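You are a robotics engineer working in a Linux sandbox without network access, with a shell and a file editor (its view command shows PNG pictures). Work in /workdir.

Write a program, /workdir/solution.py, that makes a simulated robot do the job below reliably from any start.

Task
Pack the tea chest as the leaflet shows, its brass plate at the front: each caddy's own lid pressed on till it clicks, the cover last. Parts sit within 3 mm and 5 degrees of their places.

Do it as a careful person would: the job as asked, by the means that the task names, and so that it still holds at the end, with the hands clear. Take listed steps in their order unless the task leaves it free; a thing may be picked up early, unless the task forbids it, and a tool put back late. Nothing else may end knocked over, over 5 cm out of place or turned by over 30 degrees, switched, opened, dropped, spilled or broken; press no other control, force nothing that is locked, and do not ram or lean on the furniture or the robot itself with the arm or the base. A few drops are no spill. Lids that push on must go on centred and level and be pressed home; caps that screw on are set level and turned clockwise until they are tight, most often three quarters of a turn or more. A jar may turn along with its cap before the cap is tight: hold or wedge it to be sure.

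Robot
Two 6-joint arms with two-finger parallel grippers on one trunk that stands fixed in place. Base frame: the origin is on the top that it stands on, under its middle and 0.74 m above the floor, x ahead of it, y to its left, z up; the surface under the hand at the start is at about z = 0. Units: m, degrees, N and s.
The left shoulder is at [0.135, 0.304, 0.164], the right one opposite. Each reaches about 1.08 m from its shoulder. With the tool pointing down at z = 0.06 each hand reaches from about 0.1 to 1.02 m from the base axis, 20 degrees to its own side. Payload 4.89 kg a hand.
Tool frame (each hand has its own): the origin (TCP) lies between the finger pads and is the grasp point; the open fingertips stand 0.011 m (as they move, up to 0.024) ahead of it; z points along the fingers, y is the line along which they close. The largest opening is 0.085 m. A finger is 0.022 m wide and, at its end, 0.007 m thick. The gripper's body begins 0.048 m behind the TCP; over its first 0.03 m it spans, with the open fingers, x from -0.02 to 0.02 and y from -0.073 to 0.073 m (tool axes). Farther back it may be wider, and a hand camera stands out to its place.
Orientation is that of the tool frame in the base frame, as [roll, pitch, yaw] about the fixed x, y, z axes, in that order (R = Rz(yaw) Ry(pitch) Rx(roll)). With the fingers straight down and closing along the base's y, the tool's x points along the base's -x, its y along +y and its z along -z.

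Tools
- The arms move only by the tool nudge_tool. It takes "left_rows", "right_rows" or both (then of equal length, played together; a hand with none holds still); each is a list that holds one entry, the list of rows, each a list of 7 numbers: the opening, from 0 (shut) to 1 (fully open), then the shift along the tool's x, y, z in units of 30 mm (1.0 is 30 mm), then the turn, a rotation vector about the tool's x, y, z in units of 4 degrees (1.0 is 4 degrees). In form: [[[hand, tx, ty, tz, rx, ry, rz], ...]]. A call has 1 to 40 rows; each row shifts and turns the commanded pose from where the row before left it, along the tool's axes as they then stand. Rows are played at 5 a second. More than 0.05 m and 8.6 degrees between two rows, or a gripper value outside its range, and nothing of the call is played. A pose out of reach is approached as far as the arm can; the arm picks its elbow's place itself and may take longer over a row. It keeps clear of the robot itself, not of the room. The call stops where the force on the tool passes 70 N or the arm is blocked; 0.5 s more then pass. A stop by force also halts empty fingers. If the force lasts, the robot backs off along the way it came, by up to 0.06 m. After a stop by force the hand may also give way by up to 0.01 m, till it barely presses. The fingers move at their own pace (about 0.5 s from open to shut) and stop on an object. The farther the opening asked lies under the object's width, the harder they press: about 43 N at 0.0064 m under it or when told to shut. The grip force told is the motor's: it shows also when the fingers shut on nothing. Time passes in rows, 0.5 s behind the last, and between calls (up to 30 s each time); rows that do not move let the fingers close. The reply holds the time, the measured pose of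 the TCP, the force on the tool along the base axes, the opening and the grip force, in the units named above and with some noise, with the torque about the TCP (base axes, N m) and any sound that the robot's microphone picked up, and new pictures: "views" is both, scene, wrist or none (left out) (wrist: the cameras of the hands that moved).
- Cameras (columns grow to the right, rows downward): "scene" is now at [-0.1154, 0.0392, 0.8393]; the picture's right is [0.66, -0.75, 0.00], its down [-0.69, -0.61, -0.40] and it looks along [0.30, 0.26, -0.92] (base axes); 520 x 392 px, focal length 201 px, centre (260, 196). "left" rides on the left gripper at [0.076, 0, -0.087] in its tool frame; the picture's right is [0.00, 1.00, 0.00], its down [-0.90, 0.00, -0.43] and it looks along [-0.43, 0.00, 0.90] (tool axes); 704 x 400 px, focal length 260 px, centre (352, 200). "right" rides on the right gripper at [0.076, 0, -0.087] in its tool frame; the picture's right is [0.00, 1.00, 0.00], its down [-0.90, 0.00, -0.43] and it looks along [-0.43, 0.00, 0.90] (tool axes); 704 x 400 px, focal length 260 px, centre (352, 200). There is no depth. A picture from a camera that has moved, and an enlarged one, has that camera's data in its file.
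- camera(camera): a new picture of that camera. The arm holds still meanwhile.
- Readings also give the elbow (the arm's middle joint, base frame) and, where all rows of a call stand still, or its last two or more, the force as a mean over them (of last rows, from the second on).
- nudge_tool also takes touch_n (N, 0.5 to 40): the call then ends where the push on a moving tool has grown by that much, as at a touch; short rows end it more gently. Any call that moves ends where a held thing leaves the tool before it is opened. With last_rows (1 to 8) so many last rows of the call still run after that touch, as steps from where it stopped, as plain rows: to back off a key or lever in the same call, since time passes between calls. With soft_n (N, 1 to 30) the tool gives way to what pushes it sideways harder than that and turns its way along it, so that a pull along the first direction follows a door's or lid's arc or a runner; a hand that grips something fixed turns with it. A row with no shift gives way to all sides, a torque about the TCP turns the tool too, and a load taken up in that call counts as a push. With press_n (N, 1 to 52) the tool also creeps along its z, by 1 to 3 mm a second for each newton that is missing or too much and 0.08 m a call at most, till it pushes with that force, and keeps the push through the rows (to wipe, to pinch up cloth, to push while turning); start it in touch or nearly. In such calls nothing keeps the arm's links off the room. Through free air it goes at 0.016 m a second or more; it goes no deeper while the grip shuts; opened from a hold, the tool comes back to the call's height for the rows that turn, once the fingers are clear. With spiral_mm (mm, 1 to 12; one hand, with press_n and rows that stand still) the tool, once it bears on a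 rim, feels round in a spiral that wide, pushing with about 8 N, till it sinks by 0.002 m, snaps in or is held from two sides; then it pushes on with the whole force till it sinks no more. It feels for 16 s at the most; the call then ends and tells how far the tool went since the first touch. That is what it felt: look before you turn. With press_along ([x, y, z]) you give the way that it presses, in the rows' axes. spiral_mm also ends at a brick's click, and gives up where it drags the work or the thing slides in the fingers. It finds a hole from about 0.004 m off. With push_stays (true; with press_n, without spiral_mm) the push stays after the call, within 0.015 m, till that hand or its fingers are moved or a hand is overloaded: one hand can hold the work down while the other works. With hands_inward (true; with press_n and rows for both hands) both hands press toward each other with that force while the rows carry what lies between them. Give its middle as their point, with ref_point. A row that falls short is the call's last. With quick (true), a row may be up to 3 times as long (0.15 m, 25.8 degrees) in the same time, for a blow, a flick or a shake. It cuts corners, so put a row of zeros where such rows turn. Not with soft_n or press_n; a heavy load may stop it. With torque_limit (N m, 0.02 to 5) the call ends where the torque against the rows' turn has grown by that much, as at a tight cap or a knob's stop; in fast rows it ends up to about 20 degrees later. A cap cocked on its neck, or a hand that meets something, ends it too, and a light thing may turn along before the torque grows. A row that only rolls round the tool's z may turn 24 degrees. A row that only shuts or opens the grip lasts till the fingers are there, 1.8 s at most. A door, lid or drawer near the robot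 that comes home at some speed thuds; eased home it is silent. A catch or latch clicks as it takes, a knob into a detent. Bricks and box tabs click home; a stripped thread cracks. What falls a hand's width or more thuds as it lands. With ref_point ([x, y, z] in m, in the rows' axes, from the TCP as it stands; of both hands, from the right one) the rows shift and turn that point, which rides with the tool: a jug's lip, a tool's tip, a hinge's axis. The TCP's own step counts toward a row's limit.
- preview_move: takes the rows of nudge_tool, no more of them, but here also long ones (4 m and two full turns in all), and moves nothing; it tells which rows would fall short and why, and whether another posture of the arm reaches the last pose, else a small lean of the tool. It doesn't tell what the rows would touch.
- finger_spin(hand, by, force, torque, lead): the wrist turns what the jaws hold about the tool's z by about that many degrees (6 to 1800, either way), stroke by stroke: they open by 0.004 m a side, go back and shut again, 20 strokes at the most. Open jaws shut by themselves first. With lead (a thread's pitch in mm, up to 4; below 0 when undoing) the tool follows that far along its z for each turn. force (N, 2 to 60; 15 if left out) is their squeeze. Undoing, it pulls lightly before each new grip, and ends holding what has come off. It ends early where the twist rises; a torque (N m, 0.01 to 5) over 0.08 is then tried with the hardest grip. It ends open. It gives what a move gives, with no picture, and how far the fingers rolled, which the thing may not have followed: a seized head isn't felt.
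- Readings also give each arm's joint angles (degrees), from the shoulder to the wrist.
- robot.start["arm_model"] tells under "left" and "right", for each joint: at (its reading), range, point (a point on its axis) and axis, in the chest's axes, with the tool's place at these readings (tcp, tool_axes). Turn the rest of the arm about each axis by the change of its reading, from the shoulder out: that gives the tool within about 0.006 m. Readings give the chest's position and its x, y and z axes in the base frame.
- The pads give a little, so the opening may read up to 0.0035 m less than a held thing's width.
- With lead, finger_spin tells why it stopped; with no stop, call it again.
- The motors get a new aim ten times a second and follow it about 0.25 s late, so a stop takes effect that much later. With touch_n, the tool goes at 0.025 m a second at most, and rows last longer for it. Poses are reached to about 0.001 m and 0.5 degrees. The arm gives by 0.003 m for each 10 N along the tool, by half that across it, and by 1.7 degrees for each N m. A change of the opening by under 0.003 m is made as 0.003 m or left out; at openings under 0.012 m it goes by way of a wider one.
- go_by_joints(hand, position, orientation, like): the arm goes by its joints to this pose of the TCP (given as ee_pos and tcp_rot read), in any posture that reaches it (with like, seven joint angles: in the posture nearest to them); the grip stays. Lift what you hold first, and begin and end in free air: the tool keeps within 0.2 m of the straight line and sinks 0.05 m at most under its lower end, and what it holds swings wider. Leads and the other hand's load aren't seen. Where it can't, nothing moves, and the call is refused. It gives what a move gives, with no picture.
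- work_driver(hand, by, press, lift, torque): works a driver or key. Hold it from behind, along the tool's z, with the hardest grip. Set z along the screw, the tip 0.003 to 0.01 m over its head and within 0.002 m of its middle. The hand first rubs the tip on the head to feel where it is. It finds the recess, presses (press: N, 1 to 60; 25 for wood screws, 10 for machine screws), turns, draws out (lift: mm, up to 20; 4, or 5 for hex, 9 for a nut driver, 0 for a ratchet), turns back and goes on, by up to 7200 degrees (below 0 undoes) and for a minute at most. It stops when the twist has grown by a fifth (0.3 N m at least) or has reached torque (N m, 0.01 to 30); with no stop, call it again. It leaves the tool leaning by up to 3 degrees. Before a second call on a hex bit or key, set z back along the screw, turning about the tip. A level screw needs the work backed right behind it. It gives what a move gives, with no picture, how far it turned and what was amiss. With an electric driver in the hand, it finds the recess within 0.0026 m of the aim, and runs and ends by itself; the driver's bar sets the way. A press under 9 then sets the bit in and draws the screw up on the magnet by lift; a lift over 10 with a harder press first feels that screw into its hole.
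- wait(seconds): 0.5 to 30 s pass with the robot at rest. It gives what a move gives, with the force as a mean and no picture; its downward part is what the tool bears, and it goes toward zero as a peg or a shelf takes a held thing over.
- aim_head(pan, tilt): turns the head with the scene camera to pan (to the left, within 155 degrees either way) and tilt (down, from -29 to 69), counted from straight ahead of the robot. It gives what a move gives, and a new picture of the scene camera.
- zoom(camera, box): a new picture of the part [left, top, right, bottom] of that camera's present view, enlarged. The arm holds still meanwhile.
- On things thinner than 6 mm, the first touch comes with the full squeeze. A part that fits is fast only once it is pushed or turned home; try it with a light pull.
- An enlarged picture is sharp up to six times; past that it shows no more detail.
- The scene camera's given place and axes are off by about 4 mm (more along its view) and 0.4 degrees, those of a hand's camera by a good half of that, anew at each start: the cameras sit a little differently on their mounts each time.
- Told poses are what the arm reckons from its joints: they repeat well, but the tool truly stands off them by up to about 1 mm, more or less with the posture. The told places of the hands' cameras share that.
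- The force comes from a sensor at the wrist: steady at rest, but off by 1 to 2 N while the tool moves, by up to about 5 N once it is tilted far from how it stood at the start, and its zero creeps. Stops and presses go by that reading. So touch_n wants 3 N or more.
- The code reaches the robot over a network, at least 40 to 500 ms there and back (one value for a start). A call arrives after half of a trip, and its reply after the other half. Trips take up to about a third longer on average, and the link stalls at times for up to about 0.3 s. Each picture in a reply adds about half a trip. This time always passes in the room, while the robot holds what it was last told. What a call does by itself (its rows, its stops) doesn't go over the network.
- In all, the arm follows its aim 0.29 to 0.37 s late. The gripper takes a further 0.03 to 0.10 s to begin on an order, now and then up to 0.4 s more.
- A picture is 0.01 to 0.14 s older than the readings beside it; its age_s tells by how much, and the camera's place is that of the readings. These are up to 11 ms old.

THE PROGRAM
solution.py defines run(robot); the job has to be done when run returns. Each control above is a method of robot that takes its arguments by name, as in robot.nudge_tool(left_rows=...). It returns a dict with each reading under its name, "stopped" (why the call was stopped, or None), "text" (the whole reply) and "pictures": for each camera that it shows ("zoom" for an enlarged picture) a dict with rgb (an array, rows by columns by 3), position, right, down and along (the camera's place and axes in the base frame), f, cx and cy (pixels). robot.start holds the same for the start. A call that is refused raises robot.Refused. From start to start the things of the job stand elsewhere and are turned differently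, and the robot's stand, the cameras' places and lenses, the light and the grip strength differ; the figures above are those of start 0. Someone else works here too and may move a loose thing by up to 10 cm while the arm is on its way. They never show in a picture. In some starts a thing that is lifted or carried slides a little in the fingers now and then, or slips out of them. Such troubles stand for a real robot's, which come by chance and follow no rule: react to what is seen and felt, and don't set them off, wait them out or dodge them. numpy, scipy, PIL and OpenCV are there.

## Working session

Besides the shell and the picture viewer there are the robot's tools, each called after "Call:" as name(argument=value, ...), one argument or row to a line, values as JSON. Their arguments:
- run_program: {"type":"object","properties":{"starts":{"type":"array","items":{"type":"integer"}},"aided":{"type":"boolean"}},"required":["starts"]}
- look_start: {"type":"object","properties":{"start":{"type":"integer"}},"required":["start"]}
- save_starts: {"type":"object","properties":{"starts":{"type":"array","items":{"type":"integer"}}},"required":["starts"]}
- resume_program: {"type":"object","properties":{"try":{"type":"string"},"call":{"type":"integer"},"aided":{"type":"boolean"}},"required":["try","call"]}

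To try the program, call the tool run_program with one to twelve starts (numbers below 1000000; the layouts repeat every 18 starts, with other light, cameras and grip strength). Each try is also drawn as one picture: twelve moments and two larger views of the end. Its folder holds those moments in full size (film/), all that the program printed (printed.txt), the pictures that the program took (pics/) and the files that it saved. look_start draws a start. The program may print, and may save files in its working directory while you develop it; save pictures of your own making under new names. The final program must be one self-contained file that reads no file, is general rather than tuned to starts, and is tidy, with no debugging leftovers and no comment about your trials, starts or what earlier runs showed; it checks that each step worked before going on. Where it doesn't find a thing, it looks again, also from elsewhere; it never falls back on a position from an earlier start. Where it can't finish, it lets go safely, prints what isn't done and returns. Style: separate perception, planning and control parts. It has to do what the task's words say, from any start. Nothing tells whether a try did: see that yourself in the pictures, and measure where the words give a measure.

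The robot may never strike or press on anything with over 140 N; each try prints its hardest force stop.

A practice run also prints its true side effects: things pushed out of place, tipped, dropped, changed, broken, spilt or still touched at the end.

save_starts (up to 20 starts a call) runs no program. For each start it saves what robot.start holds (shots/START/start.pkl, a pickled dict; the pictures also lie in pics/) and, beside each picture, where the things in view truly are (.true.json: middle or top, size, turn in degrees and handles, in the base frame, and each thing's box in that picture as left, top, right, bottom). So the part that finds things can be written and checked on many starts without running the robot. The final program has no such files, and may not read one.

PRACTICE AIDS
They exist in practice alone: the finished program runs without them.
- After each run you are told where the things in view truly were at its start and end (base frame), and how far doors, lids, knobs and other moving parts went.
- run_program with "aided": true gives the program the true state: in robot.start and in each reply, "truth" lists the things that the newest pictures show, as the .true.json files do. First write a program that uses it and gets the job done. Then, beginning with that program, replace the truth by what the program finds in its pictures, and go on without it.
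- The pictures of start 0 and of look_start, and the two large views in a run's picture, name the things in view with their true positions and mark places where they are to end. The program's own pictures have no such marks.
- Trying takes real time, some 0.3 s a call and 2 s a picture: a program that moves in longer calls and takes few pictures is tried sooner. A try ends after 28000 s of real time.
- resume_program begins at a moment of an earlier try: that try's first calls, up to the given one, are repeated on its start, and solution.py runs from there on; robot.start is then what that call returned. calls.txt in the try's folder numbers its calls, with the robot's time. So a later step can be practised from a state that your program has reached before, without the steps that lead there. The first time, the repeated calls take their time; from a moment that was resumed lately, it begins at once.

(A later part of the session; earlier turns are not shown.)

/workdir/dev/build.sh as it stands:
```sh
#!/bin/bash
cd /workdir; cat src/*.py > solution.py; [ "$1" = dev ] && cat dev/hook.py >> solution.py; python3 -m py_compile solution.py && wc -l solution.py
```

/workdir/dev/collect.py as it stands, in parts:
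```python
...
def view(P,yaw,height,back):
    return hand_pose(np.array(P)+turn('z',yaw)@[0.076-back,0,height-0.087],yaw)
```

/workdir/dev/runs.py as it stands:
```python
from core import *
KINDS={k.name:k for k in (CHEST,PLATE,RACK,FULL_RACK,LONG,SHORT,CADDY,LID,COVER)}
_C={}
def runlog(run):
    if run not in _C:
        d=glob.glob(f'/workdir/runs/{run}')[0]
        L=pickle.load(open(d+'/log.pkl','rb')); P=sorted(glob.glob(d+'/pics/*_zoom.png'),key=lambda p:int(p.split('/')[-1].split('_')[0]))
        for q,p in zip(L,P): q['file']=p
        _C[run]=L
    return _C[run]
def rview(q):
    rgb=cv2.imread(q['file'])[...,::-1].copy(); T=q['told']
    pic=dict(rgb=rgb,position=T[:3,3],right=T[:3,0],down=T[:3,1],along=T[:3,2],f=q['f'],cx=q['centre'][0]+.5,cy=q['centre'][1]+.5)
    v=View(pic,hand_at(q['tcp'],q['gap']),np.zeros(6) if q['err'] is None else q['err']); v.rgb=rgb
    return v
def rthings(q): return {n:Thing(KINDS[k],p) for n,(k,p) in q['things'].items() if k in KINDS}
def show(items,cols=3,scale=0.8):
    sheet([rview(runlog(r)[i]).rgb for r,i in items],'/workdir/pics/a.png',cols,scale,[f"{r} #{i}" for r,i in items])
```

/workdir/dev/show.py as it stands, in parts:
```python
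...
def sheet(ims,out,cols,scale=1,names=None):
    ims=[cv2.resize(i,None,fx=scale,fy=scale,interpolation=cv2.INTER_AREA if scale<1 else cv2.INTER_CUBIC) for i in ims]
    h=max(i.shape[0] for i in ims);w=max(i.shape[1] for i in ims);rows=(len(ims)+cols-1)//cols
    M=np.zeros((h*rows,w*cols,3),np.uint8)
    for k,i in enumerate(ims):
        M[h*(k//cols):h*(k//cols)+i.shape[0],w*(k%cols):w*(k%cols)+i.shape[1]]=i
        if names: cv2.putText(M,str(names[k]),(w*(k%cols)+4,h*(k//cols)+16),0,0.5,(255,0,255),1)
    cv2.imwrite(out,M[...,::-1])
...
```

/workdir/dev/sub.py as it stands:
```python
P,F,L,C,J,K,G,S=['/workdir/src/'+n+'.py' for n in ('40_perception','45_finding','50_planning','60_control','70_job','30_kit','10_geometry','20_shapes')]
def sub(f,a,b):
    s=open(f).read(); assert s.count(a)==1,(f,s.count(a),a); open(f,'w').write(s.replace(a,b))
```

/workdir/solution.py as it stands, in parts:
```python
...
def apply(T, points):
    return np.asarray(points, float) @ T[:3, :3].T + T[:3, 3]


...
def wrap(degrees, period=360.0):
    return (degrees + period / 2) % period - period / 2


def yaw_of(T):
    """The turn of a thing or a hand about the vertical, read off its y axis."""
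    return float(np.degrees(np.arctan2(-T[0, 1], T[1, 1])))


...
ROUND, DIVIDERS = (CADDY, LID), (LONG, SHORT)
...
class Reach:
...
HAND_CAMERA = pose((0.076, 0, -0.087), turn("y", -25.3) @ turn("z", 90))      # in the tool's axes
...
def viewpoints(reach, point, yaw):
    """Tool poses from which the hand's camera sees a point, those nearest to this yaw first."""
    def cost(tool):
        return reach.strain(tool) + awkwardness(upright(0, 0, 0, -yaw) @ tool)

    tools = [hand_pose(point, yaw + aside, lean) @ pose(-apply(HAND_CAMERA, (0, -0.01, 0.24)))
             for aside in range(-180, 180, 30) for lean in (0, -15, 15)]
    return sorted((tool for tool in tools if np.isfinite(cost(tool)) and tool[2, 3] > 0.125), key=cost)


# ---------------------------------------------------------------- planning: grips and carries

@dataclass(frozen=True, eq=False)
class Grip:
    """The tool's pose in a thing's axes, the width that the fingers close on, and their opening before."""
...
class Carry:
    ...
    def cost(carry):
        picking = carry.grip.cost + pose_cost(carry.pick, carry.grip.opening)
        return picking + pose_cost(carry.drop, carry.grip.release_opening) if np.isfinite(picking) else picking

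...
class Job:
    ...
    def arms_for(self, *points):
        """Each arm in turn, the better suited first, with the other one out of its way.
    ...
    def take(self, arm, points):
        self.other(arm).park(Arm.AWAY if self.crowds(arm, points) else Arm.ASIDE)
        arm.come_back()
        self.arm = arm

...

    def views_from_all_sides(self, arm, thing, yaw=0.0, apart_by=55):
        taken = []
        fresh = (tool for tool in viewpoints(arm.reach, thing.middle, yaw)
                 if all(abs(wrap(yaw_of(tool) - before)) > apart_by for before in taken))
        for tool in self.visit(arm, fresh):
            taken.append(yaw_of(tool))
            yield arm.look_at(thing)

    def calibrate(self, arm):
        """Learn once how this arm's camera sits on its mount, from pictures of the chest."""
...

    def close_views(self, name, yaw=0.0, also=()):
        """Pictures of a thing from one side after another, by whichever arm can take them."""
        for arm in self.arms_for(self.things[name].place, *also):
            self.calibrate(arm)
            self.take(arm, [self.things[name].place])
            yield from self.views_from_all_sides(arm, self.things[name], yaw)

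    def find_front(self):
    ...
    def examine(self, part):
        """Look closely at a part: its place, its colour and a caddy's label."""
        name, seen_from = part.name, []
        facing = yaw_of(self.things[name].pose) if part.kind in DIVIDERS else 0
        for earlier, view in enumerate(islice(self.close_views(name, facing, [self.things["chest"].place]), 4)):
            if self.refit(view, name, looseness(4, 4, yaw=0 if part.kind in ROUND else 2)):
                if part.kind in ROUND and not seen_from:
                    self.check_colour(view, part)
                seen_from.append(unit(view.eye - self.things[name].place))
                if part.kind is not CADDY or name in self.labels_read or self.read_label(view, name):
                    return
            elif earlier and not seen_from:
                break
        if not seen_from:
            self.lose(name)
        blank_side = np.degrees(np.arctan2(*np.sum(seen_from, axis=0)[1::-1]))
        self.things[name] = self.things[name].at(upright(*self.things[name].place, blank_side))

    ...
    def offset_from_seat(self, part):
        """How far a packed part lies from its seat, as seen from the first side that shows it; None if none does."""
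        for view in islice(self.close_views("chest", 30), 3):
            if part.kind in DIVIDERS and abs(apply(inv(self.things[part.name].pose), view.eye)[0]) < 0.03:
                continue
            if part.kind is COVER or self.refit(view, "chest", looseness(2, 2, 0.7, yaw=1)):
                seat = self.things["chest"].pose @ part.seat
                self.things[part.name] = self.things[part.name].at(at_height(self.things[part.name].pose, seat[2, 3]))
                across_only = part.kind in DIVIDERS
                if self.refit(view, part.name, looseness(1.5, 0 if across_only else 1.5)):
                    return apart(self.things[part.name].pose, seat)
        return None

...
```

Call:
run_program(
  starts=[19,21,25,26,28],
  aided=true,
)

```text
start 19: the program ran to its end; ended at 264 s after 179 calls; force stops 0; side effects: none; picture: runs/025_start19/film.png
truly, at the start (base frame, m): long divider middle [0.287, 0.62, 0.026], turned -90.0 degrees; short divider middle [0.247, 0.62, 0.026], turned -90.0 degrees; short divider middle [0.207, 0.62, 0.026], turned -90.0 degrees; green tea caddy middle [0.289, 0.148, 0.03], turned -81.0 degrees; red tea caddy middle [0.122, 0.161, 0.03], turned -88.0 degrees; yellow tea caddy middle [0.291, 0.241, 0.03], turned -83.0 degrees; blue tea caddy middle [0.162, 0.347, 0.03], turned -84.0 degrees; white tea caddy middle [0.202, 0.036, 0.03], turned -119.0 degrees; black tea caddy middle [0.197, 0.146, 0.03], turned -78.0 degrees; chest cover middle [0.414, 0.61, 0.037], turned -95.0 degrees; green caddy lid middle [0.299, 0.019, 0.008], turned -52.0 degrees; red caddy lid middle [0.375, 0.225, 0.008], turned -101.0 degrees; yellow caddy lid middle [0.433, 0.304, 0.008], turned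 -103.0 degrees; blue caddy lid middle [0.393, 0.149, 0.008], turned -95.0 degrees; white caddy lid middle [0.457, 0.225, 0.008], turned -81.0 degrees; black caddy lid middle [0.434, 0.453, 0.008], turned -110.0 degrees
truly, at the end (base frame, m): long divider middle [0.286, 0.385, 0.03], turned -91.0 degrees; short divider middle [0.231, 0.612, 0.02], turned -90.0 degrees; short divider middle [0.188, 0.619, 0.014], turned -90.0 degrees; red tea caddy middle [0.122, 0.161, 0.03], turned -88.0 degrees; white tea caddy middle [0.202, 0.036, 0.03], turned -119.0 degrees; black tea caddy middle [0.197, 0.146, 0.03], turned -78.0 degrees; chest cover middle [0.414, 0.61, 0.037], turned -95.0 degrees; green caddy lid middle [0.299, 0.019, 0.008], turned -52.0 degrees; yellow caddy lid middle [0.433, 0.304, 0.008], turned -103.0 degrees; white caddy lid middle [0.457, 0.225, 0.008], turned -81.0 degrees; black caddy lid middle [0.434, 0.453, 0.008], turned -110.0 degrees; tea chest middle [0.286, 0.385, 0.021], turned -90.0 degrees; head band middle [0.212, 0.945, 0.043], turned -90.0 degrees; leaflet middle [0.601, 0.373, 0.133], turned -90.0 degrees; strap arm middle [0.127, 1.007, 0.068], turned 0.0 degrees
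long divider: it was not seen in its seat
ne 1746, in _inst
    if part.kind not in DIVIDERS and _MODE == 'div': raise SystemError('enough')
                                                     ^^^^^^^^^^^^^^^^^^^^^^^^^^^
SystemError: enough

0 done real 271 cpu 9 sim 264 calls 179 pics 44

start 21: the program ran to its end; ended at 163 s after 123 calls; force stops 0; side effects: none; picture: runs/025_start21/film.png
truly, at the start (base frame, m): long divider middle [0.287, 0.22, 0.026], turned -90.0 degrees; short divider middle [0.247, 0.22, 0.026], turned -90.0 degrees; short divider middle [0.207, 0.22, 0.026], turned -90.0 degrees; green tea caddy middle [0.292, -0.246, 0.03], turned -93.0 degrees; red tea caddy middle [0.114, -0.221, 0.03], turned -59.0 degrees; yellow tea caddy middle [0.293, -0.151, 0.03], turned -89.0 degrees; blue tea caddy middle [0.148, -0.084, 0.03], turned -125.0 degrees; white tea caddy middle [0.192, -0.337, 0.03], turned -92.0 degrees; black tea caddy middle [0.206, -0.162, 0.03], turned -106.0 degrees; chest cover middle [0.394, 0.247, 0.037], turned -82.0 degrees; green caddy lid middle [0.356, -0.374, 0.008], turned -74.0 degrees; red caddy lid middle [0.364, -0.178, 0.008], turned -91.0 degrees; yellow caddy lid middle [0.43, -0.1, 0.008], turned -98.0 degrees; blue caddy lid middle [0.366, -0.298, 0.008], turned -72.0 degrees; white caddy lid middle [0.442, -0.217, 0.008], turned -91.0 degrees; black caddy lid middle [0.403, 0.06, 0.008], turned -62.0 degrees
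truly, at the end (base frame, m): long divider middle [0.288, 0.091, 0.02], turned 0.0 degrees; short divider middle [0.259, 0.123, 0.024], turned -90.0 degrees; short divider middle [0.239, 0.123, 0.028], turned -94.0 degrees; green tea caddy middle [0.292, -0.246, 0.03], turned -93.0 degrees; red tea caddy middle [0.114, -0.221, 0.03], turned -59.0 degrees; yellow tea caddy middle [0.293, -0.151, 0.03], turned -89.0 degrees; blue tea caddy middle [0.148, -0.084, 0.03], turned -125.0 degrees; white tea caddy middle [0.192, -0.337, 0.03], turned -92.0 degrees; black tea caddy middle [0.206, -0.162, 0.03], turned -106.0 degrees; chest cover middle [0.412, 0.313, 0.037], turned -79.0 degrees; green caddy lid middle [0.356, -0.374, 0.008], turned -74.0 degrees; red caddy lid middle [0.364, -0.178, 0.008], turned -91.0 degrees; yellow caddy lid middle [0.43, -0.1, 0.008], turned -98.0 degrees; blue caddy lid middle [0.366, -0.298, 0.008], turned -72.0 degrees; white caddy lid middle [0.442, -0.217, 0.008], turned -91.0 degrees; black caddy lid middle [0.403, 0.06, 0.008], turned -62.0 degrees
ne 1746, in _inst
    if part.kind not in DIVIDERS and _MODE == 'div': raise SystemError('enough')
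                                                     ^^^^^^^^^^^^^^^^^^^^^^^^^^^
SystemError: enough

0 done real 170 cpu 9 sim 163 calls 123 pics 35

start 25: the program ran to its end; ended at 243 s after 178 calls; force stops 0; side effects: none; picture: runs/025_start25/film.png
truly, at the start (base frame, m): long divider middle [0.287, 0.67, 0.026], turned -90.0 degrees; short divider middle [0.247, 0.67, 0.026], turned -90.0 degrees; green tea caddy middle [0.302, 0.204, 0.03], turned -95.0 degrees; red tea caddy middle [0.091, 0.168, 0.03], turned -69.0 degrees; yellow tea caddy middle [0.298, 0.285, 0.03], turned -81.0 degrees; blue tea caddy middle [0.156, 0.3, 0.03], turned -79.0 degrees; white tea caddy middle [0.266, 0.124, 0.03], turned -54.0 degrees; black tea caddy middle [0.188, 0.172, 0.03], turned -88.0 degrees; chest cover middle [0.385, 0.643, 0.037], turned -90.0 degrees; green caddy lid middle [0.442, 0.133, 0.008], turned -92.0 degrees; red caddy lid middle [0.375, 0.285, 0.008], turned -8.0 degrees; yellow caddy lid middle [0.408, 0.355, 0.008], turned 92.0 degrees; blue caddy lid middle [0.392, 0.203, 0.008], turned -90.0 degrees; white caddy lid middle [0.448, 0.271, 0.008], turned -96.0 degrees; black caddy lid middle [0.405, 0.43, 0.008], turned -111.0 degrees; leaflet middle [0.593, -0.015, 0.133], turned -90.0 degrees
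truly, at the end (base frame, m): long divider middle [0.434, 0.461, 0.002], turned -65.0 degrees; short divider middle [0.252, 0.603, 0.014], turned -151.0 degrees; short divider middle [0.256, 0.594, 0.016], turned -140.0 degrees; green tea caddy middle [0.302, 0.204, 0.03], turned -95.0 degrees; red tea caddy middle [0.091, 0.168, 0.03], turned -69.0 degrees; yellow tea caddy middle [0.298, 0.285, 0.03], turned -81.0 degrees; white tea caddy middle [0.266, 0.124, 0.03], turned -54.0 degrees; black tea caddy middle [0.188, 0.172, 0.03], turned -88.0 degrees; chest cover middle [0.385, 0.643, 0.037], turned -90.0 degrees; green caddy lid middle [0.442, 0.133, 0.008], turned -92.0 degrees; red caddy lid middle [0.375, 0.285, 0.008], turned -8.0 degrees; yellow caddy lid middle [0.408, 0.35, 0.008], turned 87.0 degrees; blue caddy lid middle [0.392, 0.203, 0.008], turned -90.0 degrees; white caddy lid middle [0.448, 0.271, 0.008], turned -96.0 degrees; black caddy lid middle [0.394, 0.424, 0.008], turned -104.0 degrees; tea chest middle [0.285, 0.435, 0.021], turned -90.0 degrees
long divider: it was not seen in its seat
ne 1746, in _inst
    if part.kind not in DIVIDERS and _MODE == 'div': raise SystemError('enough')
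                                                     ^^^^^^^^^^^^^^^^^^^^^^^^^^^
SystemError: enough

0 done real 268 cpu 10 sim 243 calls 178 pics 41

start 26: the program ran to its end; ended at 160 s after 123 calls; force stops 0; side effects: none; picture: runs/025_start26/film.png
truly, at the start (base frame, m): long divider middle [0.337, 0.27, 0.026], turned -90.0 degrees; short divider middle [0.297, 0.27, 0.026], turned -90.0 degrees; short divider middle [0.257, 0.27, 0.026], turned -90.0 degrees; green tea caddy middle [0.332, -0.21, 0.03], turned -92.0 degrees; red tea caddy middle [0.135, -0.248, 0.03], turned -58.0 degrees; yellow tea caddy middle [0.334, -0.122, 0.03], turned -94.0 degrees; blue tea caddy middle [0.16, 0.001, 0.03], turned -124.0 degrees; white tea caddy middle [0.34, -0.317, 0.03], turned -63.0 degrees; black tea caddy middle [0.248, -0.238, 0.03], turned -98.0 degrees; chest cover middle [0.436, 0.259, 0.037], turned -93.0 degrees; green caddy lid middle [0.488, -0.223, 0.008], turned -86.0 degrees; red caddy lid middle [0.407, -0.119, 0.008], turned -91.0 degrees; yellow caddy lid middle [0.458, -0.054, 0.008], turned -92.0 degrees; blue caddy lid middle [0.405, -0.207, 0.008], turned -81.0 degrees; white caddy lid middle [0.476, -0.123, 0.008], turned -78.0 degrees; black caddy lid middle [0.47, 0.088, 0.008], turned 22.0 degrees
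truly, at the end (base frame, m): long divider middle [0.339, 0.167, 0.036], turned -85.0 degrees; short divider middle [0.282, 0.207, 0.017], turned -108.0 degrees; short divider middle [0.338, 0.154, 0.05], turned -113.0 degrees; green tea caddy middle [0.332, -0.21, 0.03], turned -92.0 degrees; red tea caddy middle [0.135, -0.248, 0.03], turned -58.0 degrees; yellow tea caddy middle [0.334, -0.122, 0.03], turned -94.0 degrees; blue tea caddy middle [0.16, 0.001, 0.03], turned -124.0 degrees; white tea caddy middle [0.34, -0.317, 0.03], turned -63.0 degrees; black tea caddy middle [0.248, -0.238, 0.03], turned -98.0 degrees; chest cover middle [0.436, 0.259, 0.037], turned -93.0 degrees; green caddy lid middle [0.488, -0.223, 0.008], turned -86.0 degrees; red caddy lid middle [0.407, -0.119, 0.008], turned -91.0 degrees; yellow caddy lid middle [0.458, -0.054, 0.008], turned -92.0 degrees; blue caddy lid middle [0.405, -0.207, 0.008], turned -81.0 degrees; white caddy lid middle [0.476, -0.123, 0.008], turned -78.0 degrees; black caddy lid middle [0.47, 0.088, 0.008], turned 22.0 degrees
ne 1746, in _inst
    if part.kind not in DIVIDERS and _MODE == 'div': raise SystemError('enough')
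                                                     ^^^^^^^^^^^^^^^^^^^^^^^^^^^
SystemError: enough

0 done real 164 cpu 9 sim 159 calls 123 pics 35

start 28: the program ran to its end; ended at 196 s after 125 calls; force stops 0; side effects: none; picture: runs/025_start28/film.png
truly, at the start (base frame, m): long divider middle [0.287, 0.22, 0.026], turned -90.0 degrees; short divider middle [0.247, 0.22, 0.026], turned -90.0 degrees; short divider middle [0.207, 0.22, 0.026], turned -90.0 degrees; green tea caddy middle [0.296, -0.259, 0.03], turned -90.0 degrees; red tea caddy middle [0.075, -0.249, 0.03], turned -75.0 degrees; yellow tea caddy middle [0.28, -0.162, 0.03], turned -83.0 degrees; blue tea caddy middle [0.159, -0.075, 0.03], turned -105.0 degrees; white tea caddy middle [0.203, -0.335, 0.03], turned -67.0 degrees; black tea caddy middle [0.211, -0.24, 0.03], turned -115.0 degrees; chest cover middle [0.389, 0.218, 0.037], turned -85.0 degrees; green caddy lid middle [0.367, -0.349, 0.008], turned -105.0 degrees; red caddy lid middle [0.373, -0.179, 0.008], turned -87.0 degrees; yellow caddy lid middle [0.436, -0.107, 0.008], turned -72.0 degrees; blue caddy lid middle [0.397, -0.259, 0.008], turned -79.0 degrees; white caddy lid middle [0.447, -0.18, 0.008], turned -90.0 degrees; black caddy lid middle [0.42, 0.04, 0.008], turned -106.0 degrees
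truly, at the end (base frame, m): long divider middle [0.287, 0.22, 0.026], turned -90.0 degrees; short divider middle [0.241, 0.155, 0.015], turned -86.0 degrees; short divider middle [0.254, -0.028, 0.033], turned -1.0 degrees; green tea caddy middle [0.296, -0.259, 0.03], turned -90.0 degrees; red tea caddy middle [0.075, -0.249, 0.03], turned -75.0 degrees; yellow tea caddy middle [0.28, -0.162, 0.03], turned -83.0 degrees; blue tea caddy middle [0.159, -0.075, 0.03], turned -105.0 degrees; white tea caddy middle [0.203, -0.335, 0.03], turned -67.0 degrees; black tea caddy middle [0.211, -0.24, 0.03], turned -115.0 degrees; chest cover middle [0.389, 0.218, 0.037], turned -85.0 degrees; green caddy lid middle [0.367, -0.349, 0.008], turned -105.0 degrees; red caddy lid middle [0.373, -0.179, 0.008], turned -87.0 degrees; yellow caddy lid middle [0.436, -0.107, 0.008], turned -72.0 degrees; blue caddy lid middle [0.397, -0.259, 0.008], turned -79.0 degrees; white caddy lid middle [0.447, -0.18, 0.008], turned -90.0 degrees; black caddy lid middle [0.42, 0.04, 0.008], turned -106.0 degrees
ne 1746, in _inst
    if part.kind not in DIVIDERS and _MODE == 'div': raise SystemError('enough')
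                                                     ^^^^^^^^^^^^^^^^^^^^^^^^^^^
SystemError: enough

0 done real 194 cpu 9 sim 196 calls 125 pics 35
```

```bash
cd /workdir && for s in 19 25; do sed -n '/check_seated long/,/SETBACK/p' runs/025_start$s/log.txt | head -14 | cut -c1-170; done; cat > dev/drops.py <<'E'
from runs import *
def drops(pat):
    out=[]
    for d in sorted(glob.glob(f'/workdir/runs/{pat}')):
        r=d.split('/')[-1]; G={}
        for i,q in enumerate(runlog(r)):
            if 'drop' in q: G.setdefault(q['drop'],dict(run=r,name=q['drop'],spot=q['spot'],true=q['true'],area=[],close=[]))[q['role']].append(i)
        out+=G.values()
    return out
if __name__=='__main__':
    D=drops(sys.argv[1])
    for n,g in enumerate(D): t=g['true']; print(n,g['run'],g['name'],len(g['area']),len(g['close']),t and (t['centre'],t['tilt'],t['foot_top_z'],round(float(norm(t['centre'][:2]-g['spot'])),2)))
    a,b=int(sys.argv[2]),int(sys.argv[3])
    sheet([rview(runlog(g['run'])[(g['close'] or g['area'])[0]]).rgb for g in D[a:b]],'/workdir/pics/a.png',4,0.55,[f"{n} {g['name']}" for n,g in list(enumerate(D))[a:b]])
E
cd dev; python3 drops.py '02[45]_*' 0 16
```

```text
[67 96s] check_seated long divider
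[67 96s] offset_from_seat long divider
[70 99s]  picture#14 left (287.0,368.2,155.7 y89.8 t0.2) f433
[73 103s]  picture#15 left (300.7,395.2,155.4 y30.1 t15.2) f378
[76 107s]  picture#16 left (301.0,377.4,155.1 y-29.8 t15.1) f380
[76 107s]   => offset_from_seat None
[76 107s] SETBACK check_seated it was not seen in its seat
[77 108s] check_seated long divider
[77 108s] offset_from_seat long divider
[80 113s]  picture#14 left (301.6,443.1,154.5 y30.2 t15.2) f379
[83 117s]  picture#15 left (286.9,416.8,155.4 y89.8 t0.1) f432
[86 122s]  picture#16 left (301.9,425.5,154.5 y-30.1 t15.1) f378
[86 122s]   => offset_from_seat None
[86 122s] SETBACK check_seated it was not seen in its seat
0 024_start18 long divider 3 3 ([0.266, 0.51, 0.022], 0, [0.0, 0.044], 0.09)
1 024_start18 first short divider 3 3 ([0.296, 0.512, 0.006], 90, [0.004, 0.008], 0.07)
2 024_start18 second short divider 3 3 ([0.296, 0.513, 0.006], 90, [0.004, 0.008], 0.09)
3 025_start19 long divider 3 3 ([0.286, 0.385, 0.03], 0, [0.008, 0.052], 0.0)
4 025_start19 first short divider 3 3 ([0.232, 0.612, 0.02], 90, [0.018, 0.022], 0.07)
5 025_start19 second short divider 3 3 ([0.231, 0.612, 0.02], 90, [0.018, 0.022], 0.04)
6 025_start21 long divider 3 3 ([0.288, 0.089, 0.021], 27, [0.0, 0.041], 0.02)
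7 025_start21 first short divider 3 3 ([0.258, 0.111, 0.027], 90, [0.0, 0.053], 0.08)
8 025_start21 second short divider 3 3 ([0.259, 0.123, 0.024], 90, [0.0, 0.047], 0.14)
9 025_start25 long divider 3 3 ([0.434, 0.461, 0.002], 90, [0.0, 0.004], 0.09)
10 025_start25 first short divider 3 3 ([0.25, 0.6, 0.014], 80, [0.0, 0.028], 0.07)
11 025_start25 second short divider 3 3 ([0.252, 0.603, 0.014], 77, [0.0, 0.028], 0.09)
12 025_start26 long divider 3 3 ([0.337, 0.165, 0.036], 91, [0.018, 0.054], 0.13)
13 025_start26 first short divider 3 3 ([0.282, 0.207, 0.017], 73, [0.0, 0.034], 0.11)
14 025_start26 second short divider 3 3 ([0.282, 0.207, 0.017], 69, [0.0, 0.035], 0.15)
15 025_start28 long divider 3 3 ([0.287, 0.22, 0.026], 0, [0.004, 0.048], 0.02)
16 025_start28 first short divider 3 3 ([0.241, 0.156, 0.015], 91, [0.0, 0.031], 0.06)
17 025_start28 second short divider 3 3 ([0.241, 0.155, 0.015], 91, [0.0, 0.03], 0.21)
```

View /workdir/pics/a.png

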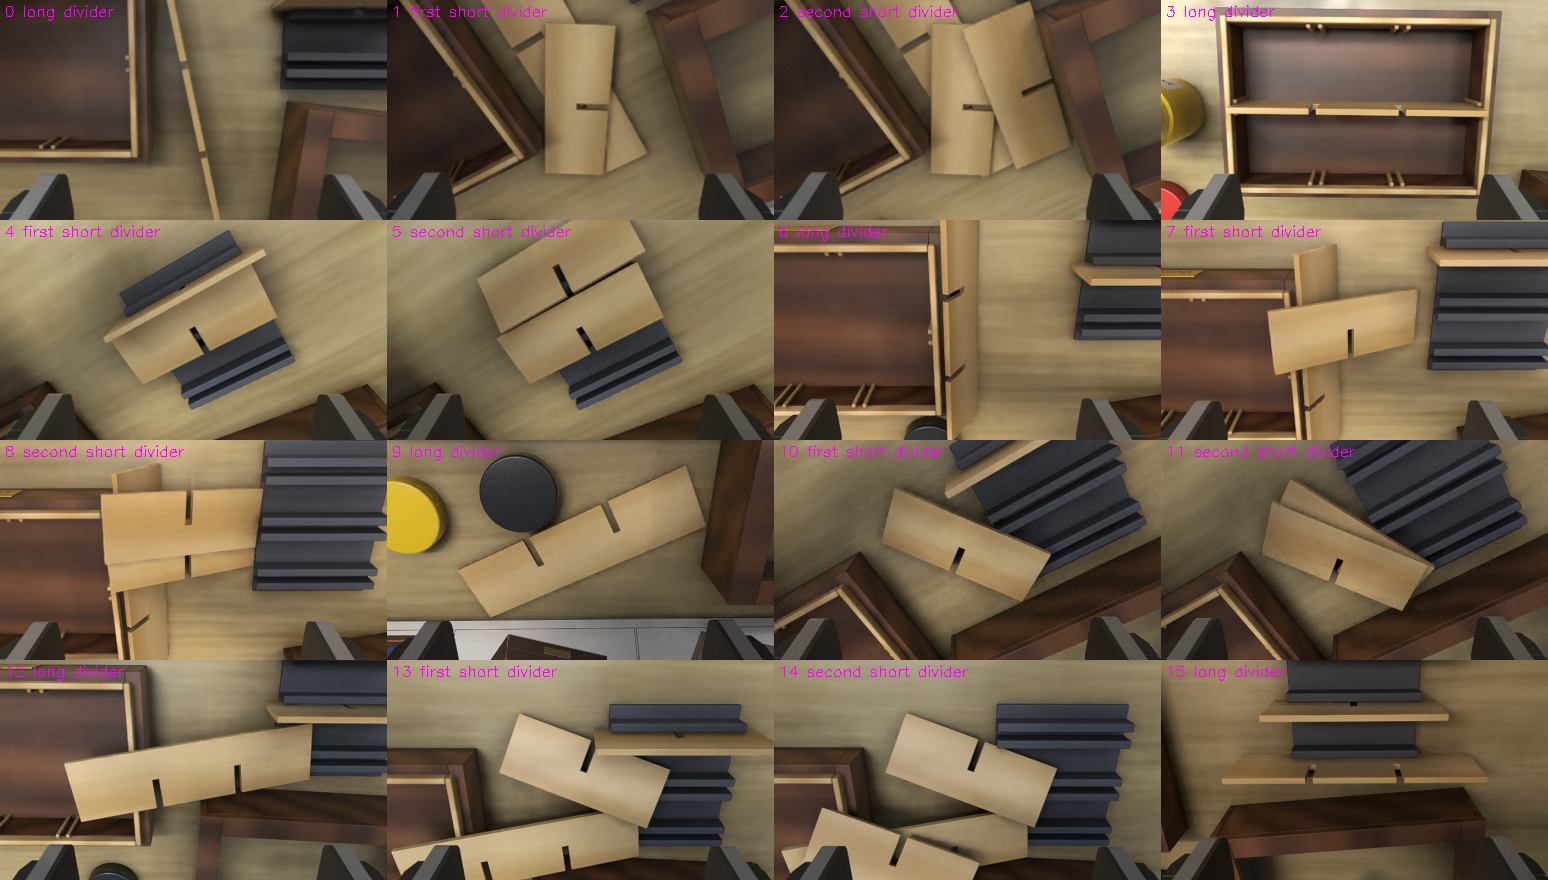

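```bash
cd /workdir && python3 - <<'E'
import sys; sys.path.insert(0,'dev')
from sub import *
sub(J,'''        for view in islice(self.close_views("chest", 30), 3):
            if part.kind in DIVIDERS and abs(apply(inv(self.things[part.name].pose), view.eye)[0]) < 0.03:
                continue
''','''        for view in islice(self.close_views("chest", 30, part.name), 3):
''')
sub(J,'''    def views_from_all_sides(self, arm, thing, yaw=0.0, apart_by=55):
        taken = []
        fresh = (tool for tool in viewpoints(arm.reach, thing.middle, yaw)
                 if all(abs(wrap(yaw_of(tool) - before)) > apart_by for before in taken))
''','''    def views_from_all_sides(self, arm, thing, yaw=0.0, detail=None):
        """Pictures of a thing from ever new sides, none of them edge-on to the detail that matters."""
        taken = []
        fresh = (tool for tool in viewpoints(arm.reach, thing.middle, yaw)
                 if all(abs(wrap(yaw_of(tool) - before)) > 55 for before in taken)
                 and not edge_on(tool, detail or thing))
''')
sub(J,'''    def close_views(self, name, yaw=0.0, also=()):
        """Pictures of a thing from one side after another, by whichever arm can take them."""
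        for arm in self.arms_for(self.things[name].place, *also):
            self.calibrate(arm)
            self.take(arm, [self.things[name].place])
            yield from self.views_from_all_sides(arm, self.things[name], yaw)
''','''    def close_views(self, name, yaw=0.0, detail=None, also=()):
        """Pictures of a thing from one side after another, by whichever arm can take them."""
        for arm in self.arms_for(self.things[name].place, *also):
            self.calibrate(arm)
            self.take(arm, [self.things[name].place])
            yield from self.views_from_all_sides(arm, self.things[name], yaw, self.things.get(detail))
''')
sub(J,'''self.close_views(name, facing, [self.things["chest"].place])''','''self.close_views(name, facing, also=[self.things["chest"].place])''')
sub(L,'''    return sorted((tool for tool in tools if np.isfinite(cost(tool)) and tool[2, 3] > 0.125), key=cost)
''','''    return sorted((tool for tool in tools if np.isfinite(cost(tool)) and tool[2, 3] > 0.125), key=cost)


def edge_on(tool, thing):
    """Whether the hand's camera would see next to nothing of a divider's face."""
    return thing.kind in DIVIDERS and abs((inv(thing.pose) @ tool @ HAND_CAMERA)[0, 3]) < 0.035
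''')
E
dev/build.sh dev; (echo "_MODE='round'"; cat dev/hook_collect.py) >> solution.py
```

```text
1716 solution.py
```

Call:
run_program(
  starts=[18,20,30,31,32,34],
  aided=true,
)

```text
start 18: the program ran to its end; ended at 1128 s after 843 calls; force stops 0; side effects: none; picture: runs/026_start18/film.png
truly, at the start (base frame, m): green tea caddy middle [0.223, 0.137, 0.03], turned -2.0 degrees; red tea caddy middle [0.061, 0.156, 0.03], turned 16.0 degrees; yellow tea caddy middle [0.242, 0.204, 0.03], turned -90.0 degrees; blue tea caddy middle [0.101, 0.233, 0.03], turned -81.0 degrees; white tea caddy middle [0.183, 0.057, 0.03], turned -105.0 degrees; black tea caddy middle [0.135, 0.147, 0.03], turned -99.0 degrees; chest cover middle [0.339, 0.668, 0.037], turned -96.0 degrees; green caddy lid middle [0.288, 0.023, 0.008], turned -91.0 degrees; red caddy lid middle [0.31, 0.221, 0.008], turned -100.0 degrees; yellow caddy lid middle [0.374, 0.298, 0.008], turned -9.0 degrees; blue caddy lid middle [0.38, 0.133, 0.008], turned -95.0 degrees; white caddy lid middle [0.392, 0.22, 0.008], turned -87.0 degrees; black caddy lid middle [0.374, 0.388, 0.008], turned -83.0 degrees; leaflet middle [0.543, -0.065, 0.133], turned -90.0 degrees; leaflet middle [0.537, 0.42, 0.133], turned -90.0 degrees; tea glass middle [0.395, -0.125, 0.053], turned -90.0 degrees
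truly, at the end (base frame, m): long divider middle [0.239, 0.383, 0.03], turned 90.0 degrees; short divider middle [0.239, 0.412, 0.03], turned -180.0 degrees; short divider middle [0.24, 0.354, 0.03], turned -180.0 degrees; green tea caddy middle [0.268, 0.442, 0.038], turned -90.0 degrees; red tea caddy middle [0.269, 0.384, 0.038], turned -91.0 degrees; yellow tea caddy middle [0.269, 0.325, 0.038], turned -90.0 degrees; blue tea caddy middle [0.212, 0.441, 0.038], turned -86.0 degrees; white tea caddy middle [0.211, 0.382, 0.038], turned -90.0 degrees; black tea caddy middle [0.134, 0.147, 0.03], turned -99.0 degrees; chest cover middle [0.374, 0.37, 0.037], turned -88.0 degrees; green caddy lid middle [0.268, 0.442, 0.066], turned -136.0 degrees; red caddy lid middle [0.308, 0.228, 0.008], turned -102.0 degrees; yellow caddy lid middle [0.389, 0.313, 0.008], turned -1.0 degrees; blue caddy lid middle [0.212, 0.441, 0.066], turned 40.0 degrees; white caddy lid middle [0.393, 0.225, 0.008], turned -91.0 degrees; black caddy lid middle [0.357, 0.35, 0.008], turned -148.0 degrees
second short divider: it came to rest 11 mm above its seat
second short divider: it came to rest 9 mm above its seat
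second short divider: it came to rest 14 mm above its seat
second short divider: it came to rest 12 mm above its seat
green caddy: the green caddy was not under the hand
green caddy: the green caddy was not where it had been
blue lid: the right arm stopped: stopped in row 5 (left hand): the arm was blocked (arm near the other arm); the commanded pose is now the measured one
The tea chest is packed.
10 done real 1240 cpu 71 sim 1128 calls 843 pics 164

start 20: the program ran to its end; ended at 688 s after 491 calls; force stops 0; side effects: none; picture: runs/026_start20/film.png
truly, at the start (base frame, m): long divider middle [0.287, 0.62, 0.026], turned -90.0 degrees; short divider middle [0.247, 0.62, 0.026], turned -90.0 degrees; green tea caddy middle [0.294, 0.144, 0.03], turned -80.0 degrees; red tea caddy middle [0.108, 0.195, 0.03], turned -62.0 degrees; yellow tea caddy middle [0.293, 0.239, 0.03], turned -93.0 degrees; blue tea caddy middle [0.209, 0.233, 0.03], turned -73.0 degrees; white tea caddy middle [0.227, 0.048, 0.03], turned -38.0 degrees; black tea caddy middle [0.214, 0.139, 0.03], turned -77.0 degrees; chest cover middle [0.384, 0.649, 0.037], turned -83.0 degrees; green caddy lid middle [0.333, 0.067, 0.008], turned -80.0 degrees; red caddy lid middle [0.36, 0.233, 0.008], turned -85.0 degrees; yellow caddy lid middle [0.429, 0.311, 0.008], turned -87.0 degrees; blue caddy lid middle [0.397, 0.147, 0.008], turned -80.0 degrees; white caddy lid middle [0.445, 0.223, 0.008], turned -72.0 degrees; black caddy lid middle [0.408, 0.477, 0.008], turned -116.0 degrees; leaflet middle [0.593, -0.065, 0.133], turned -90.0 degrees
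truly, at the end (base frame, m): long divider middle [0.287, 0.388, 0.03], turned -91.0 degrees; short divider middle [0.287, 0.417, 0.03], turned 179.0 degrees; short divider middle [0.286, 0.36, 0.03], turned 179.0 degrees; green tea caddy middle [0.315, 0.447, 0.038], turned -90.0 degrees; red tea caddy middle [0.182, 0.282, 0.03], turned -80.0 degrees; yellow tea caddy middle [0.315, 0.33, 0.038], turned -90.0 degrees; blue tea caddy middle [0.209, 0.233, 0.03], turned -73.0 degrees; white tea caddy middle [0.227, 0.048, 0.03], turned -38.0 degrees; black tea caddy middle [0.214, 0.139, 0.03], turned -77.0 degrees; chest cover middle [0.384, 0.649, 0.037], turned -83.0 degrees; green caddy lid middle [0.333, 0.067, 0.008], turned -80.0 degrees; red caddy lid middle [0.36, 0.233, 0.008], turned -85.0 degrees; yellow caddy lid middle [0.429, 0.311, 0.008], turned -87.0 degrees; blue caddy lid middle [0.397, 0.147, 0.008], turned -80.0 degrees; white caddy lid middle [0.445, 0.223, 0.008], turned -72.0 degrees; black caddy lid middle [0.408, 0.477, 0.008], turned -116.0 degrees
long divider: it came to rest 10 mm above its seat
long divider: it came to rest 25 mm above its seat
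long divider: it caught on a rim
long divider: it caught on a rim
long divider: it came to rest 11 mm above its seat
long divider: it caught on a rim
blue caddy: the right arm stopped: stopped in row 1 (right hand): the force on the tool changed by as much as was asked; the commanded pose now lies on the row's line, as far along as the tool got
blue caddy: the right arm stopped: stopped in row 1 (right hand): the force on the tool changed by as much as was asked; the commanded pose now lies on the row's line, as far along as the tool got
blue caddy: the right arm stopped: stopped in row 1 (right hand): the force on the tool changed by as much as was asked; the commanded pose now lies on the row's line, as far along as the tool got
blue caddy: the right arm stopped: stopped in row 1 (right hand): the force on the tool changed by as much as was asked; the commanded pose now lies on the row's line, as far along as the tool got
blue caddy: the right arm stopped: stopped in row 1 (right hand): the force on the tool changed by as much as was asked; the commanded pose now lies on the row's line, as far along as the tool got
blue caddy: the right arm stopped: stopped in row 1 (right hand): the force on the tool changed by as much as was asked; the commanded pose now lies on the row's line, as far along as the tool got
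blue caddy: the right arm stopped: stopped in row 1 (right hand): the force on the tool changed by as much as was asked; the commanded pose now lies on the row's line, as far along as the tool got
Not done: blue caddy, white caddy, black caddy, green lid, red lid, yellow lid, blue lid, white lid, black lid, cover
5 done real 842 cpu 32 sim 688 calls 491 pics 67

start 30: the program ran to its end; ended at 632 s after 501 calls; force stops 0; side effects: none; picture: runs/026_start30/film.png
truly, at the start (base frame, m): long divider middle [0.337, 0.27, 0.026], turned -90.0 degrees; short divider middle [0.297, 0.27, 0.026], turned -90.0 degrees; short divider middle [0.257, 0.27, 0.026], turned -90.0 degrees; green tea caddy middle [0.328, -0.194, 0.03], turned -91.0 degrees; red tea caddy middle [0.151, -0.239, 0.03], turned -124.0 degrees; yellow tea caddy middle [0.342, -0.121, 0.03], turned -92.0 degrees; blue tea caddy middle [0.182, -0.013, 0.03], turned -124.0 degrees; white tea caddy middle [0.31, -0.308, 0.03], turned -109.0 degrees; black tea caddy middle [0.243, -0.124, 0.03], turned -126.0 degrees; chest cover middle [0.435, 0.262, 0.037], turned -95.0 degrees; green caddy lid middle [0.431, -0.322, 0.008], turned 70.0 degrees; red caddy lid middle [0.409, -0.13, 0.008], turned -90.0 degrees; yellow caddy lid middle [0.482, -0.055, 0.008], turned -119.0 degrees; blue caddy lid middle [0.469, -0.214, 0.008], turned -73.0 degrees; white caddy lid middle [0.484, -0.134, 0.008], turned -89.0 degrees; black caddy lid middle [0.457, 0.056, 0.008], turned -127.0 degrees
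truly, at the end (base frame, m): long divider middle [0.337, 0.035, 0.03], turned 90.0 degrees; short divider middle [0.336, 0.064, 0.03], turned 0.0 degrees; short divider middle [0.337, 0.006, 0.03], turned 0.0 degrees; green tea caddy middle [0.335, -0.194, 0.03], turned -92.0 degrees; red tea caddy middle [0.365, 0.035, 0.038], turned -89.0 degrees; yellow tea caddy middle [0.336, -0.115, 0.03], turned -93.0 degrees; blue tea caddy middle [0.307, 0.093, 0.038], turned -89.0 degrees; white tea caddy middle [0.308, 0.034, 0.038], turned -89.0 degrees; black tea caddy middle [0.273, -0.124, 0.024], turned -177.0 degrees; chest cover middle [0.435, 0.262, 0.037], turned -95.0 degrees; green caddy lid middle [0.431, -0.323, 0.008], turned 70.0 degrees; red caddy lid middle [0.458, -0.174, 0.008], turned -45.0 degrees; yellow caddy lid middle [0.427, -0.071, 0.008], turned 66.0 degrees; blue caddy lid middle [0.307, 0.093, 0.066], turned -120.0 degrees; white caddy lid middle [0.486, -0.132, 0.008], turned -91.0 degrees; black caddy lid middle [0.457, 0.056, 0.008], turned -127.0 degrees
white lid: the left arm stopped: stopped in row 2 (left hand): the force on the tool changed by as much as was asked; the commanded pose now lies on the row's line, as far along as the tool got
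white lid: the left arm stopped: stopped in row 2 (left hand): the force on the tool changed by as much as was asked; the commanded pose now lies on the row's line, as far along as the tool got
white lid: the left arm stopped: stopped in row 2 (left hand): the force on the tool changed by as much as was asked; the commanded pose now lies on the row's line, as far along as the tool got
white lid: the left arm stopped: stopped in row 2 (left hand): the force on the tool changed by as much as was asked; the commanded pose now lies on the row's line, as far along as the tool got
white lid: the left arm stopped: stopped in row 2 (left hand): the force on the tool changed by as much as was asked; the commanded pose now lies on the row's line, as far along as the tool got
white lid: the left arm stopped: stopped in row 2 (left hand): the force on the tool changed by as much as was asked; the commanded pose now lies on the row's line, as far along as the tool got
white lid: the left arm stopped: stopped in row 2 (left hand): the force on the tool changed by as much as was asked; the commanded pose now lies on the row's line, as far along as the tool got
Not done: green lid, red lid, yellow lid, blue lid, white lid, black lid, cover
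7 done real 699 cpu 25 sim 632 calls 501 pics 104

start 31: the program ran to its end; ended at 1615 s after 1084 calls; force stops 0; side effects: none; picture: runs/026_start31/film.png
truly, at the start (base frame, m): long divider middle [0.287, 0.67, 0.026], turned -90.0 degrees; green tea caddy middle [0.297, 0.205, 0.03], turned -85.0 degrees; red tea caddy middle [0.129, 0.237, 0.03], turned -77.0 degrees; yellow tea caddy middle [0.298, 0.293, 0.03], turned -80.0 degrees; blue tea caddy middle [0.207, 0.266, 0.03], turned -92.0 degrees; white tea caddy middle [0.214, 0.084, 0.03], turned -101.0 degrees; black tea caddy middle [0.21, 0.181, 0.03], turned -80.0 degrees; chest cover middle [0.407, 0.68, 0.037], turned -90.0 degrees; green caddy lid middle [0.362, 0.125, 0.008], turned -96.0 degrees; red caddy lid middle [0.372, 0.283, 0.008], turned -83.0 degrees; yellow caddy lid middle [0.417, 0.356, 0.008], turned -82.0 degrees; blue caddy lid middle [0.429, 0.175, 0.008], turned -92.0 degrees; white caddy lid middle [0.442, 0.279, 0.008], turned -91.0 degrees; black caddy lid middle [0.404, 0.476, 0.008], turned -86.0 degrees; leaflet middle [0.593, -0.015, 0.133], turned -90.0 degrees; tea glass middle [0.445, -0.075, 0.053], turned -90.0 degrees
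truly, at the end (base frame, m): long divider middle [0.288, 0.433, 0.03], turned 90.0 degrees; green tea caddy middle [0.391, 0.194, 0.024], turned -106.0 degrees; yellow tea caddy middle [0.316, 0.375, 0.038], turned -91.0 degrees; blue tea caddy middle [0.329, 0.195, 0.024], turned -36.0 degrees; black tea caddy middle [0.253, 0.208, 0.024], turned -57.0 degrees; chest cover middle [0.407, 0.68, 0.037], turned -90.0 degrees; green caddy lid middle [0.352, 0.296, 0.017], turned -106.0 degrees; red caddy lid middle [0.373, 0.283, 0.008], turned -84.0 degrees; yellow caddy lid middle [0.417, 0.356, 0.008], turned -82.0 degrees; blue caddy lid middle [0.461, 0.167, 0.008], turned -92.0 degrees; white caddy lid middle [0.442, 0.279, 0.008], turned -91.0 degrees; black caddy lid middle [0.404, 0.476, 0.008], turned -86.0 degrees; head band middle [0.212, 0.995, 0.043], turned -90.0 degrees; strap arm middle [0.127, 1.057, 0.068], turned 0.0 degrees; strap arm middle [0.067, 1.057, 0.068], turned 0.0 degrees
red lid: not found: red lid
red lid: not found: red lid
red lid: not found: red lid
red lid: not found: red lid
red lid: not found: red lid
red lid: not found: red lid
red lid: not found: red lid
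Not done: green lid, red lid, yellow lid, blue lid, white lid, black lid, cover
5 done real 1522 cpu 79 sim 1615 calls 1084 pics 277

start 32: the program ran to its end; ended at 702 s after 488 calls; force stops 0; side effects: none; picture: runs/026_start32/film.png
truly, at the start (base frame, m): long divider middle [0.337, 0.27, 0.026], turned -90.0 degrees; short divider middle [0.297, 0.27, 0.026], turned -90.0 degrees; short divider middle [0.257, 0.27, 0.026], turned -90.0 degrees; green tea caddy middle [0.332, -0.2, 0.03], turned -92.0 degrees; red tea caddy middle [0.26, -0.316, 0.03], turned -71.0 degrees; yellow tea caddy middle [0.218, -0.007, 0.03], turned -71.0 degrees; blue tea caddy middle [0.212, -0.099, 0.03], turned -93.0 degrees; white tea caddy middle [0.343, -0.295, 0.03], turned -85.0 degrees; black tea caddy middle [0.207, -0.216, 0.03], turned -78.0 degrees; chest cover middle [0.447, 0.267, 0.037], turned -78.0 degrees; green caddy lid middle [0.505, -0.203, 0.008], turned -88.0 degrees; red caddy lid middle [0.341, -0.127, 0.008], turned -92.0 degrees; yellow caddy lid middle [0.492, -0.042, 0.008], turned -81.0 degrees; blue caddy lid middle [0.413, -0.11, 0.008], turned -68.0 degrees; white caddy lid middle [0.422, -0.206, 0.008], turned -88.0 degrees; black caddy lid middle [0.49, 0.033, 0.008], turned -67.0 degrees
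truly, at the end (base frame, m): long divider middle [0.337, 0.035, 0.03], turned -90.0 degrees; short divider middle [0.337, 0.064, 0.03], turned 180.0 degrees; short divider middle [0.338, 0.006, 0.03], turned 180.0 degrees; green tea caddy middle [0.367, 0.093, 0.038], turned -90.0 degrees; red tea caddy middle [0.367, 0.035, 0.038], turned -92.0 degrees; yellow tea caddy middle [0.366, -0.023, 0.038], turned -91.0 degrees; blue tea caddy middle [0.094, 0.093, 0.024], turned 76.0 degrees; white tea caddy middle [0.308, 0.035, 0.038], turned -90.0 degrees; black tea caddy middle [0.308, -0.023, 0.038], turned -91.0 degrees; chest cover middle [0.447, 0.267, 0.037], turned -78.0 degrees; green caddy lid middle [0.458, -0.008, 0.008], turned -99.0 degrees; red caddy lid middle [0.354, -0.017, 0.07], turned -76.0 degrees; yellow caddy lid middle [0.494, -0.04, 0.008], turned -80.0 degrees; blue caddy lid middle [0.413, -0.11, 0.008], turned -68.0 degrees; white caddy lid middle [0.422, -0.206, 0.008], turned -88.0 degrees; black caddy lid middle [0.492, 0.037, 0.008], turned -69.0 degrees
yellow lid: the chest was not where it had been
yellow lid: the chest was not where it had been
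yellow lid: the chest was not where it had been
yellow lid: the chest was not where it had been
yellow lid: the chest was not where it had been
yellow lid: the chest was not where it had been
yellow lid: the chest was not where it had been
Not done: green lid, red lid, yellow lid, blue lid, white lid, black lid, cover
8 done real 800 cpu 26 sim 702 calls 488 pics 93

start 34: the program ran to its end; ended at 809 s after 637 calls; force stops 0; side effects: none; picture: runs/026_start34/film.png
truly, at the start (base frame, m): long divider middle [0.287, 0.22, 0.026], turned -90.0 degrees; short divider middle [0.247, 0.22, 0.026], turned -90.0 degrees; short divider middle [0.207, 0.22, 0.026], turned -90.0 degrees; green tea caddy middle [0.299, -0.256, 0.03], turned -84.0 degrees; red tea caddy middle [0.094, -0.239, 0.03], turned 127.0 degrees; yellow tea caddy middle [0.291, -0.187, 0.03], turned -94.0 degrees; blue tea caddy middle [0.128, -0.082, 0.03], turned -79.0 degrees; white tea caddy middle [0.254, -0.344, 0.03], turned -85.0 degrees; black tea caddy middle [0.18, -0.153, 0.03], turned -97.0 degrees; chest cover middle [0.376, 0.217, 0.037], turned -92.0 degrees; green caddy lid middle [0.444, -0.28, 0.008], turned -104.0 degrees; red caddy lid middle [0.38, -0.17, 0.008], turned -94.0 degrees; yellow caddy lid middle [0.45, -0.096, 0.008], turned -93.0 degrees; blue caddy lid middle [0.367, -0.25, 0.008], turned -90.0 degrees; white caddy lid middle [0.448, -0.177, 0.008], turned -85.0 degrees; black caddy lid middle [0.424, -0.028, 0.008], turned -82.0 degrees
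truly, at the end (base frame, m): long divider middle [0.284, -0.009, 0.03], turned 89.0 degrees; short divider middle [0.284, 0.02, 0.03], turned -1.0 degrees; green tea caddy middle [0.313, 0.048, 0.038], turned -91.0 degrees; red tea caddy middle [0.258, -0.067, 0.056], turned -160.0 degrees; yellow tea caddy middle [0.312, -0.068, 0.038], turned -91.0 degrees; blue tea caddy middle [0.255, 0.049, 0.038], turned -91.0 degrees; white tea caddy middle [0.254, -0.009, 0.038], turned -91.0 degrees; black tea caddy middle [0.121, -0.133, 0.03], turned -93.0 degrees; chest cover middle [0.376, 0.217, 0.037], turned -92.0 degrees; green caddy lid middle [0.313, 0.048, 0.066], turned -104.0 degrees; red caddy lid middle [0.381, -0.17, 0.008], turned -94.0 degrees; yellow caddy lid middle [0.447, -0.08, 0.008], turned -52.0 degrees; blue caddy lid middle [0.314, -0.007, 0.016], turned 46.0 degrees; white caddy lid middle [0.398, -0.094, 0.008], turned -122.0 degrees; black caddy lid middle [0.424, -0.028, 0.008], turned -82.0 degrees; leaflet middle [0.594, -0.023, 0.133], turned -88.0 degrees
long divider: it came to rest 20 mm above its seat
long divider: it came to rest 20 mm above its seat
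black caddy: the fingers did not close on the black caddy
black caddy: the black caddy was not where it had been
black lid: the left arm stopped: stopped in row 2 (left hand): the force on the tool changed by as much as was asked; the commanded pose now lies on the row's line, as far along as the tool got
black lid: the left arm stopped: stopped in row 2 (left hand): the force on the tool changed by as much as was asked; the commanded pose now lies on the row's line, as far along as the tool got
black lid: the left arm stopped: stopped in row 2 (left hand): the force on the tool changed by as much as was asked; the commanded pose now lies on the row's line, as far along as the tool got
black lid: the left arm stopped: stopped in row 2 (left hand): the force on the tool changed by as much as was asked; the commanded pose now lies on the row's line, as far along as the tool got
black lid: the left arm stopped: stopped in row 2 (left hand): the force on the tool changed by as much as was asked; the commanded pose now lies on the row's line, as far along as the tool got
black lid: the left arm stopped: stopped in row 2 (left hand): the force on the tool changed by as much as was asked; the commanded pose now lies on the row's line, as far along as the tool got
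black lid: the left arm stopped: stopped in row 2 (left hand): the force on the tool changed by as much as was asked; the commanded pose now lies on the row's line, as far along as the tool got
Not done: green lid, red lid, yellow lid, blue lid, white lid, black lid, cover
8 done real 902 cpu 29 sim 809 calls 637 pics 120
```

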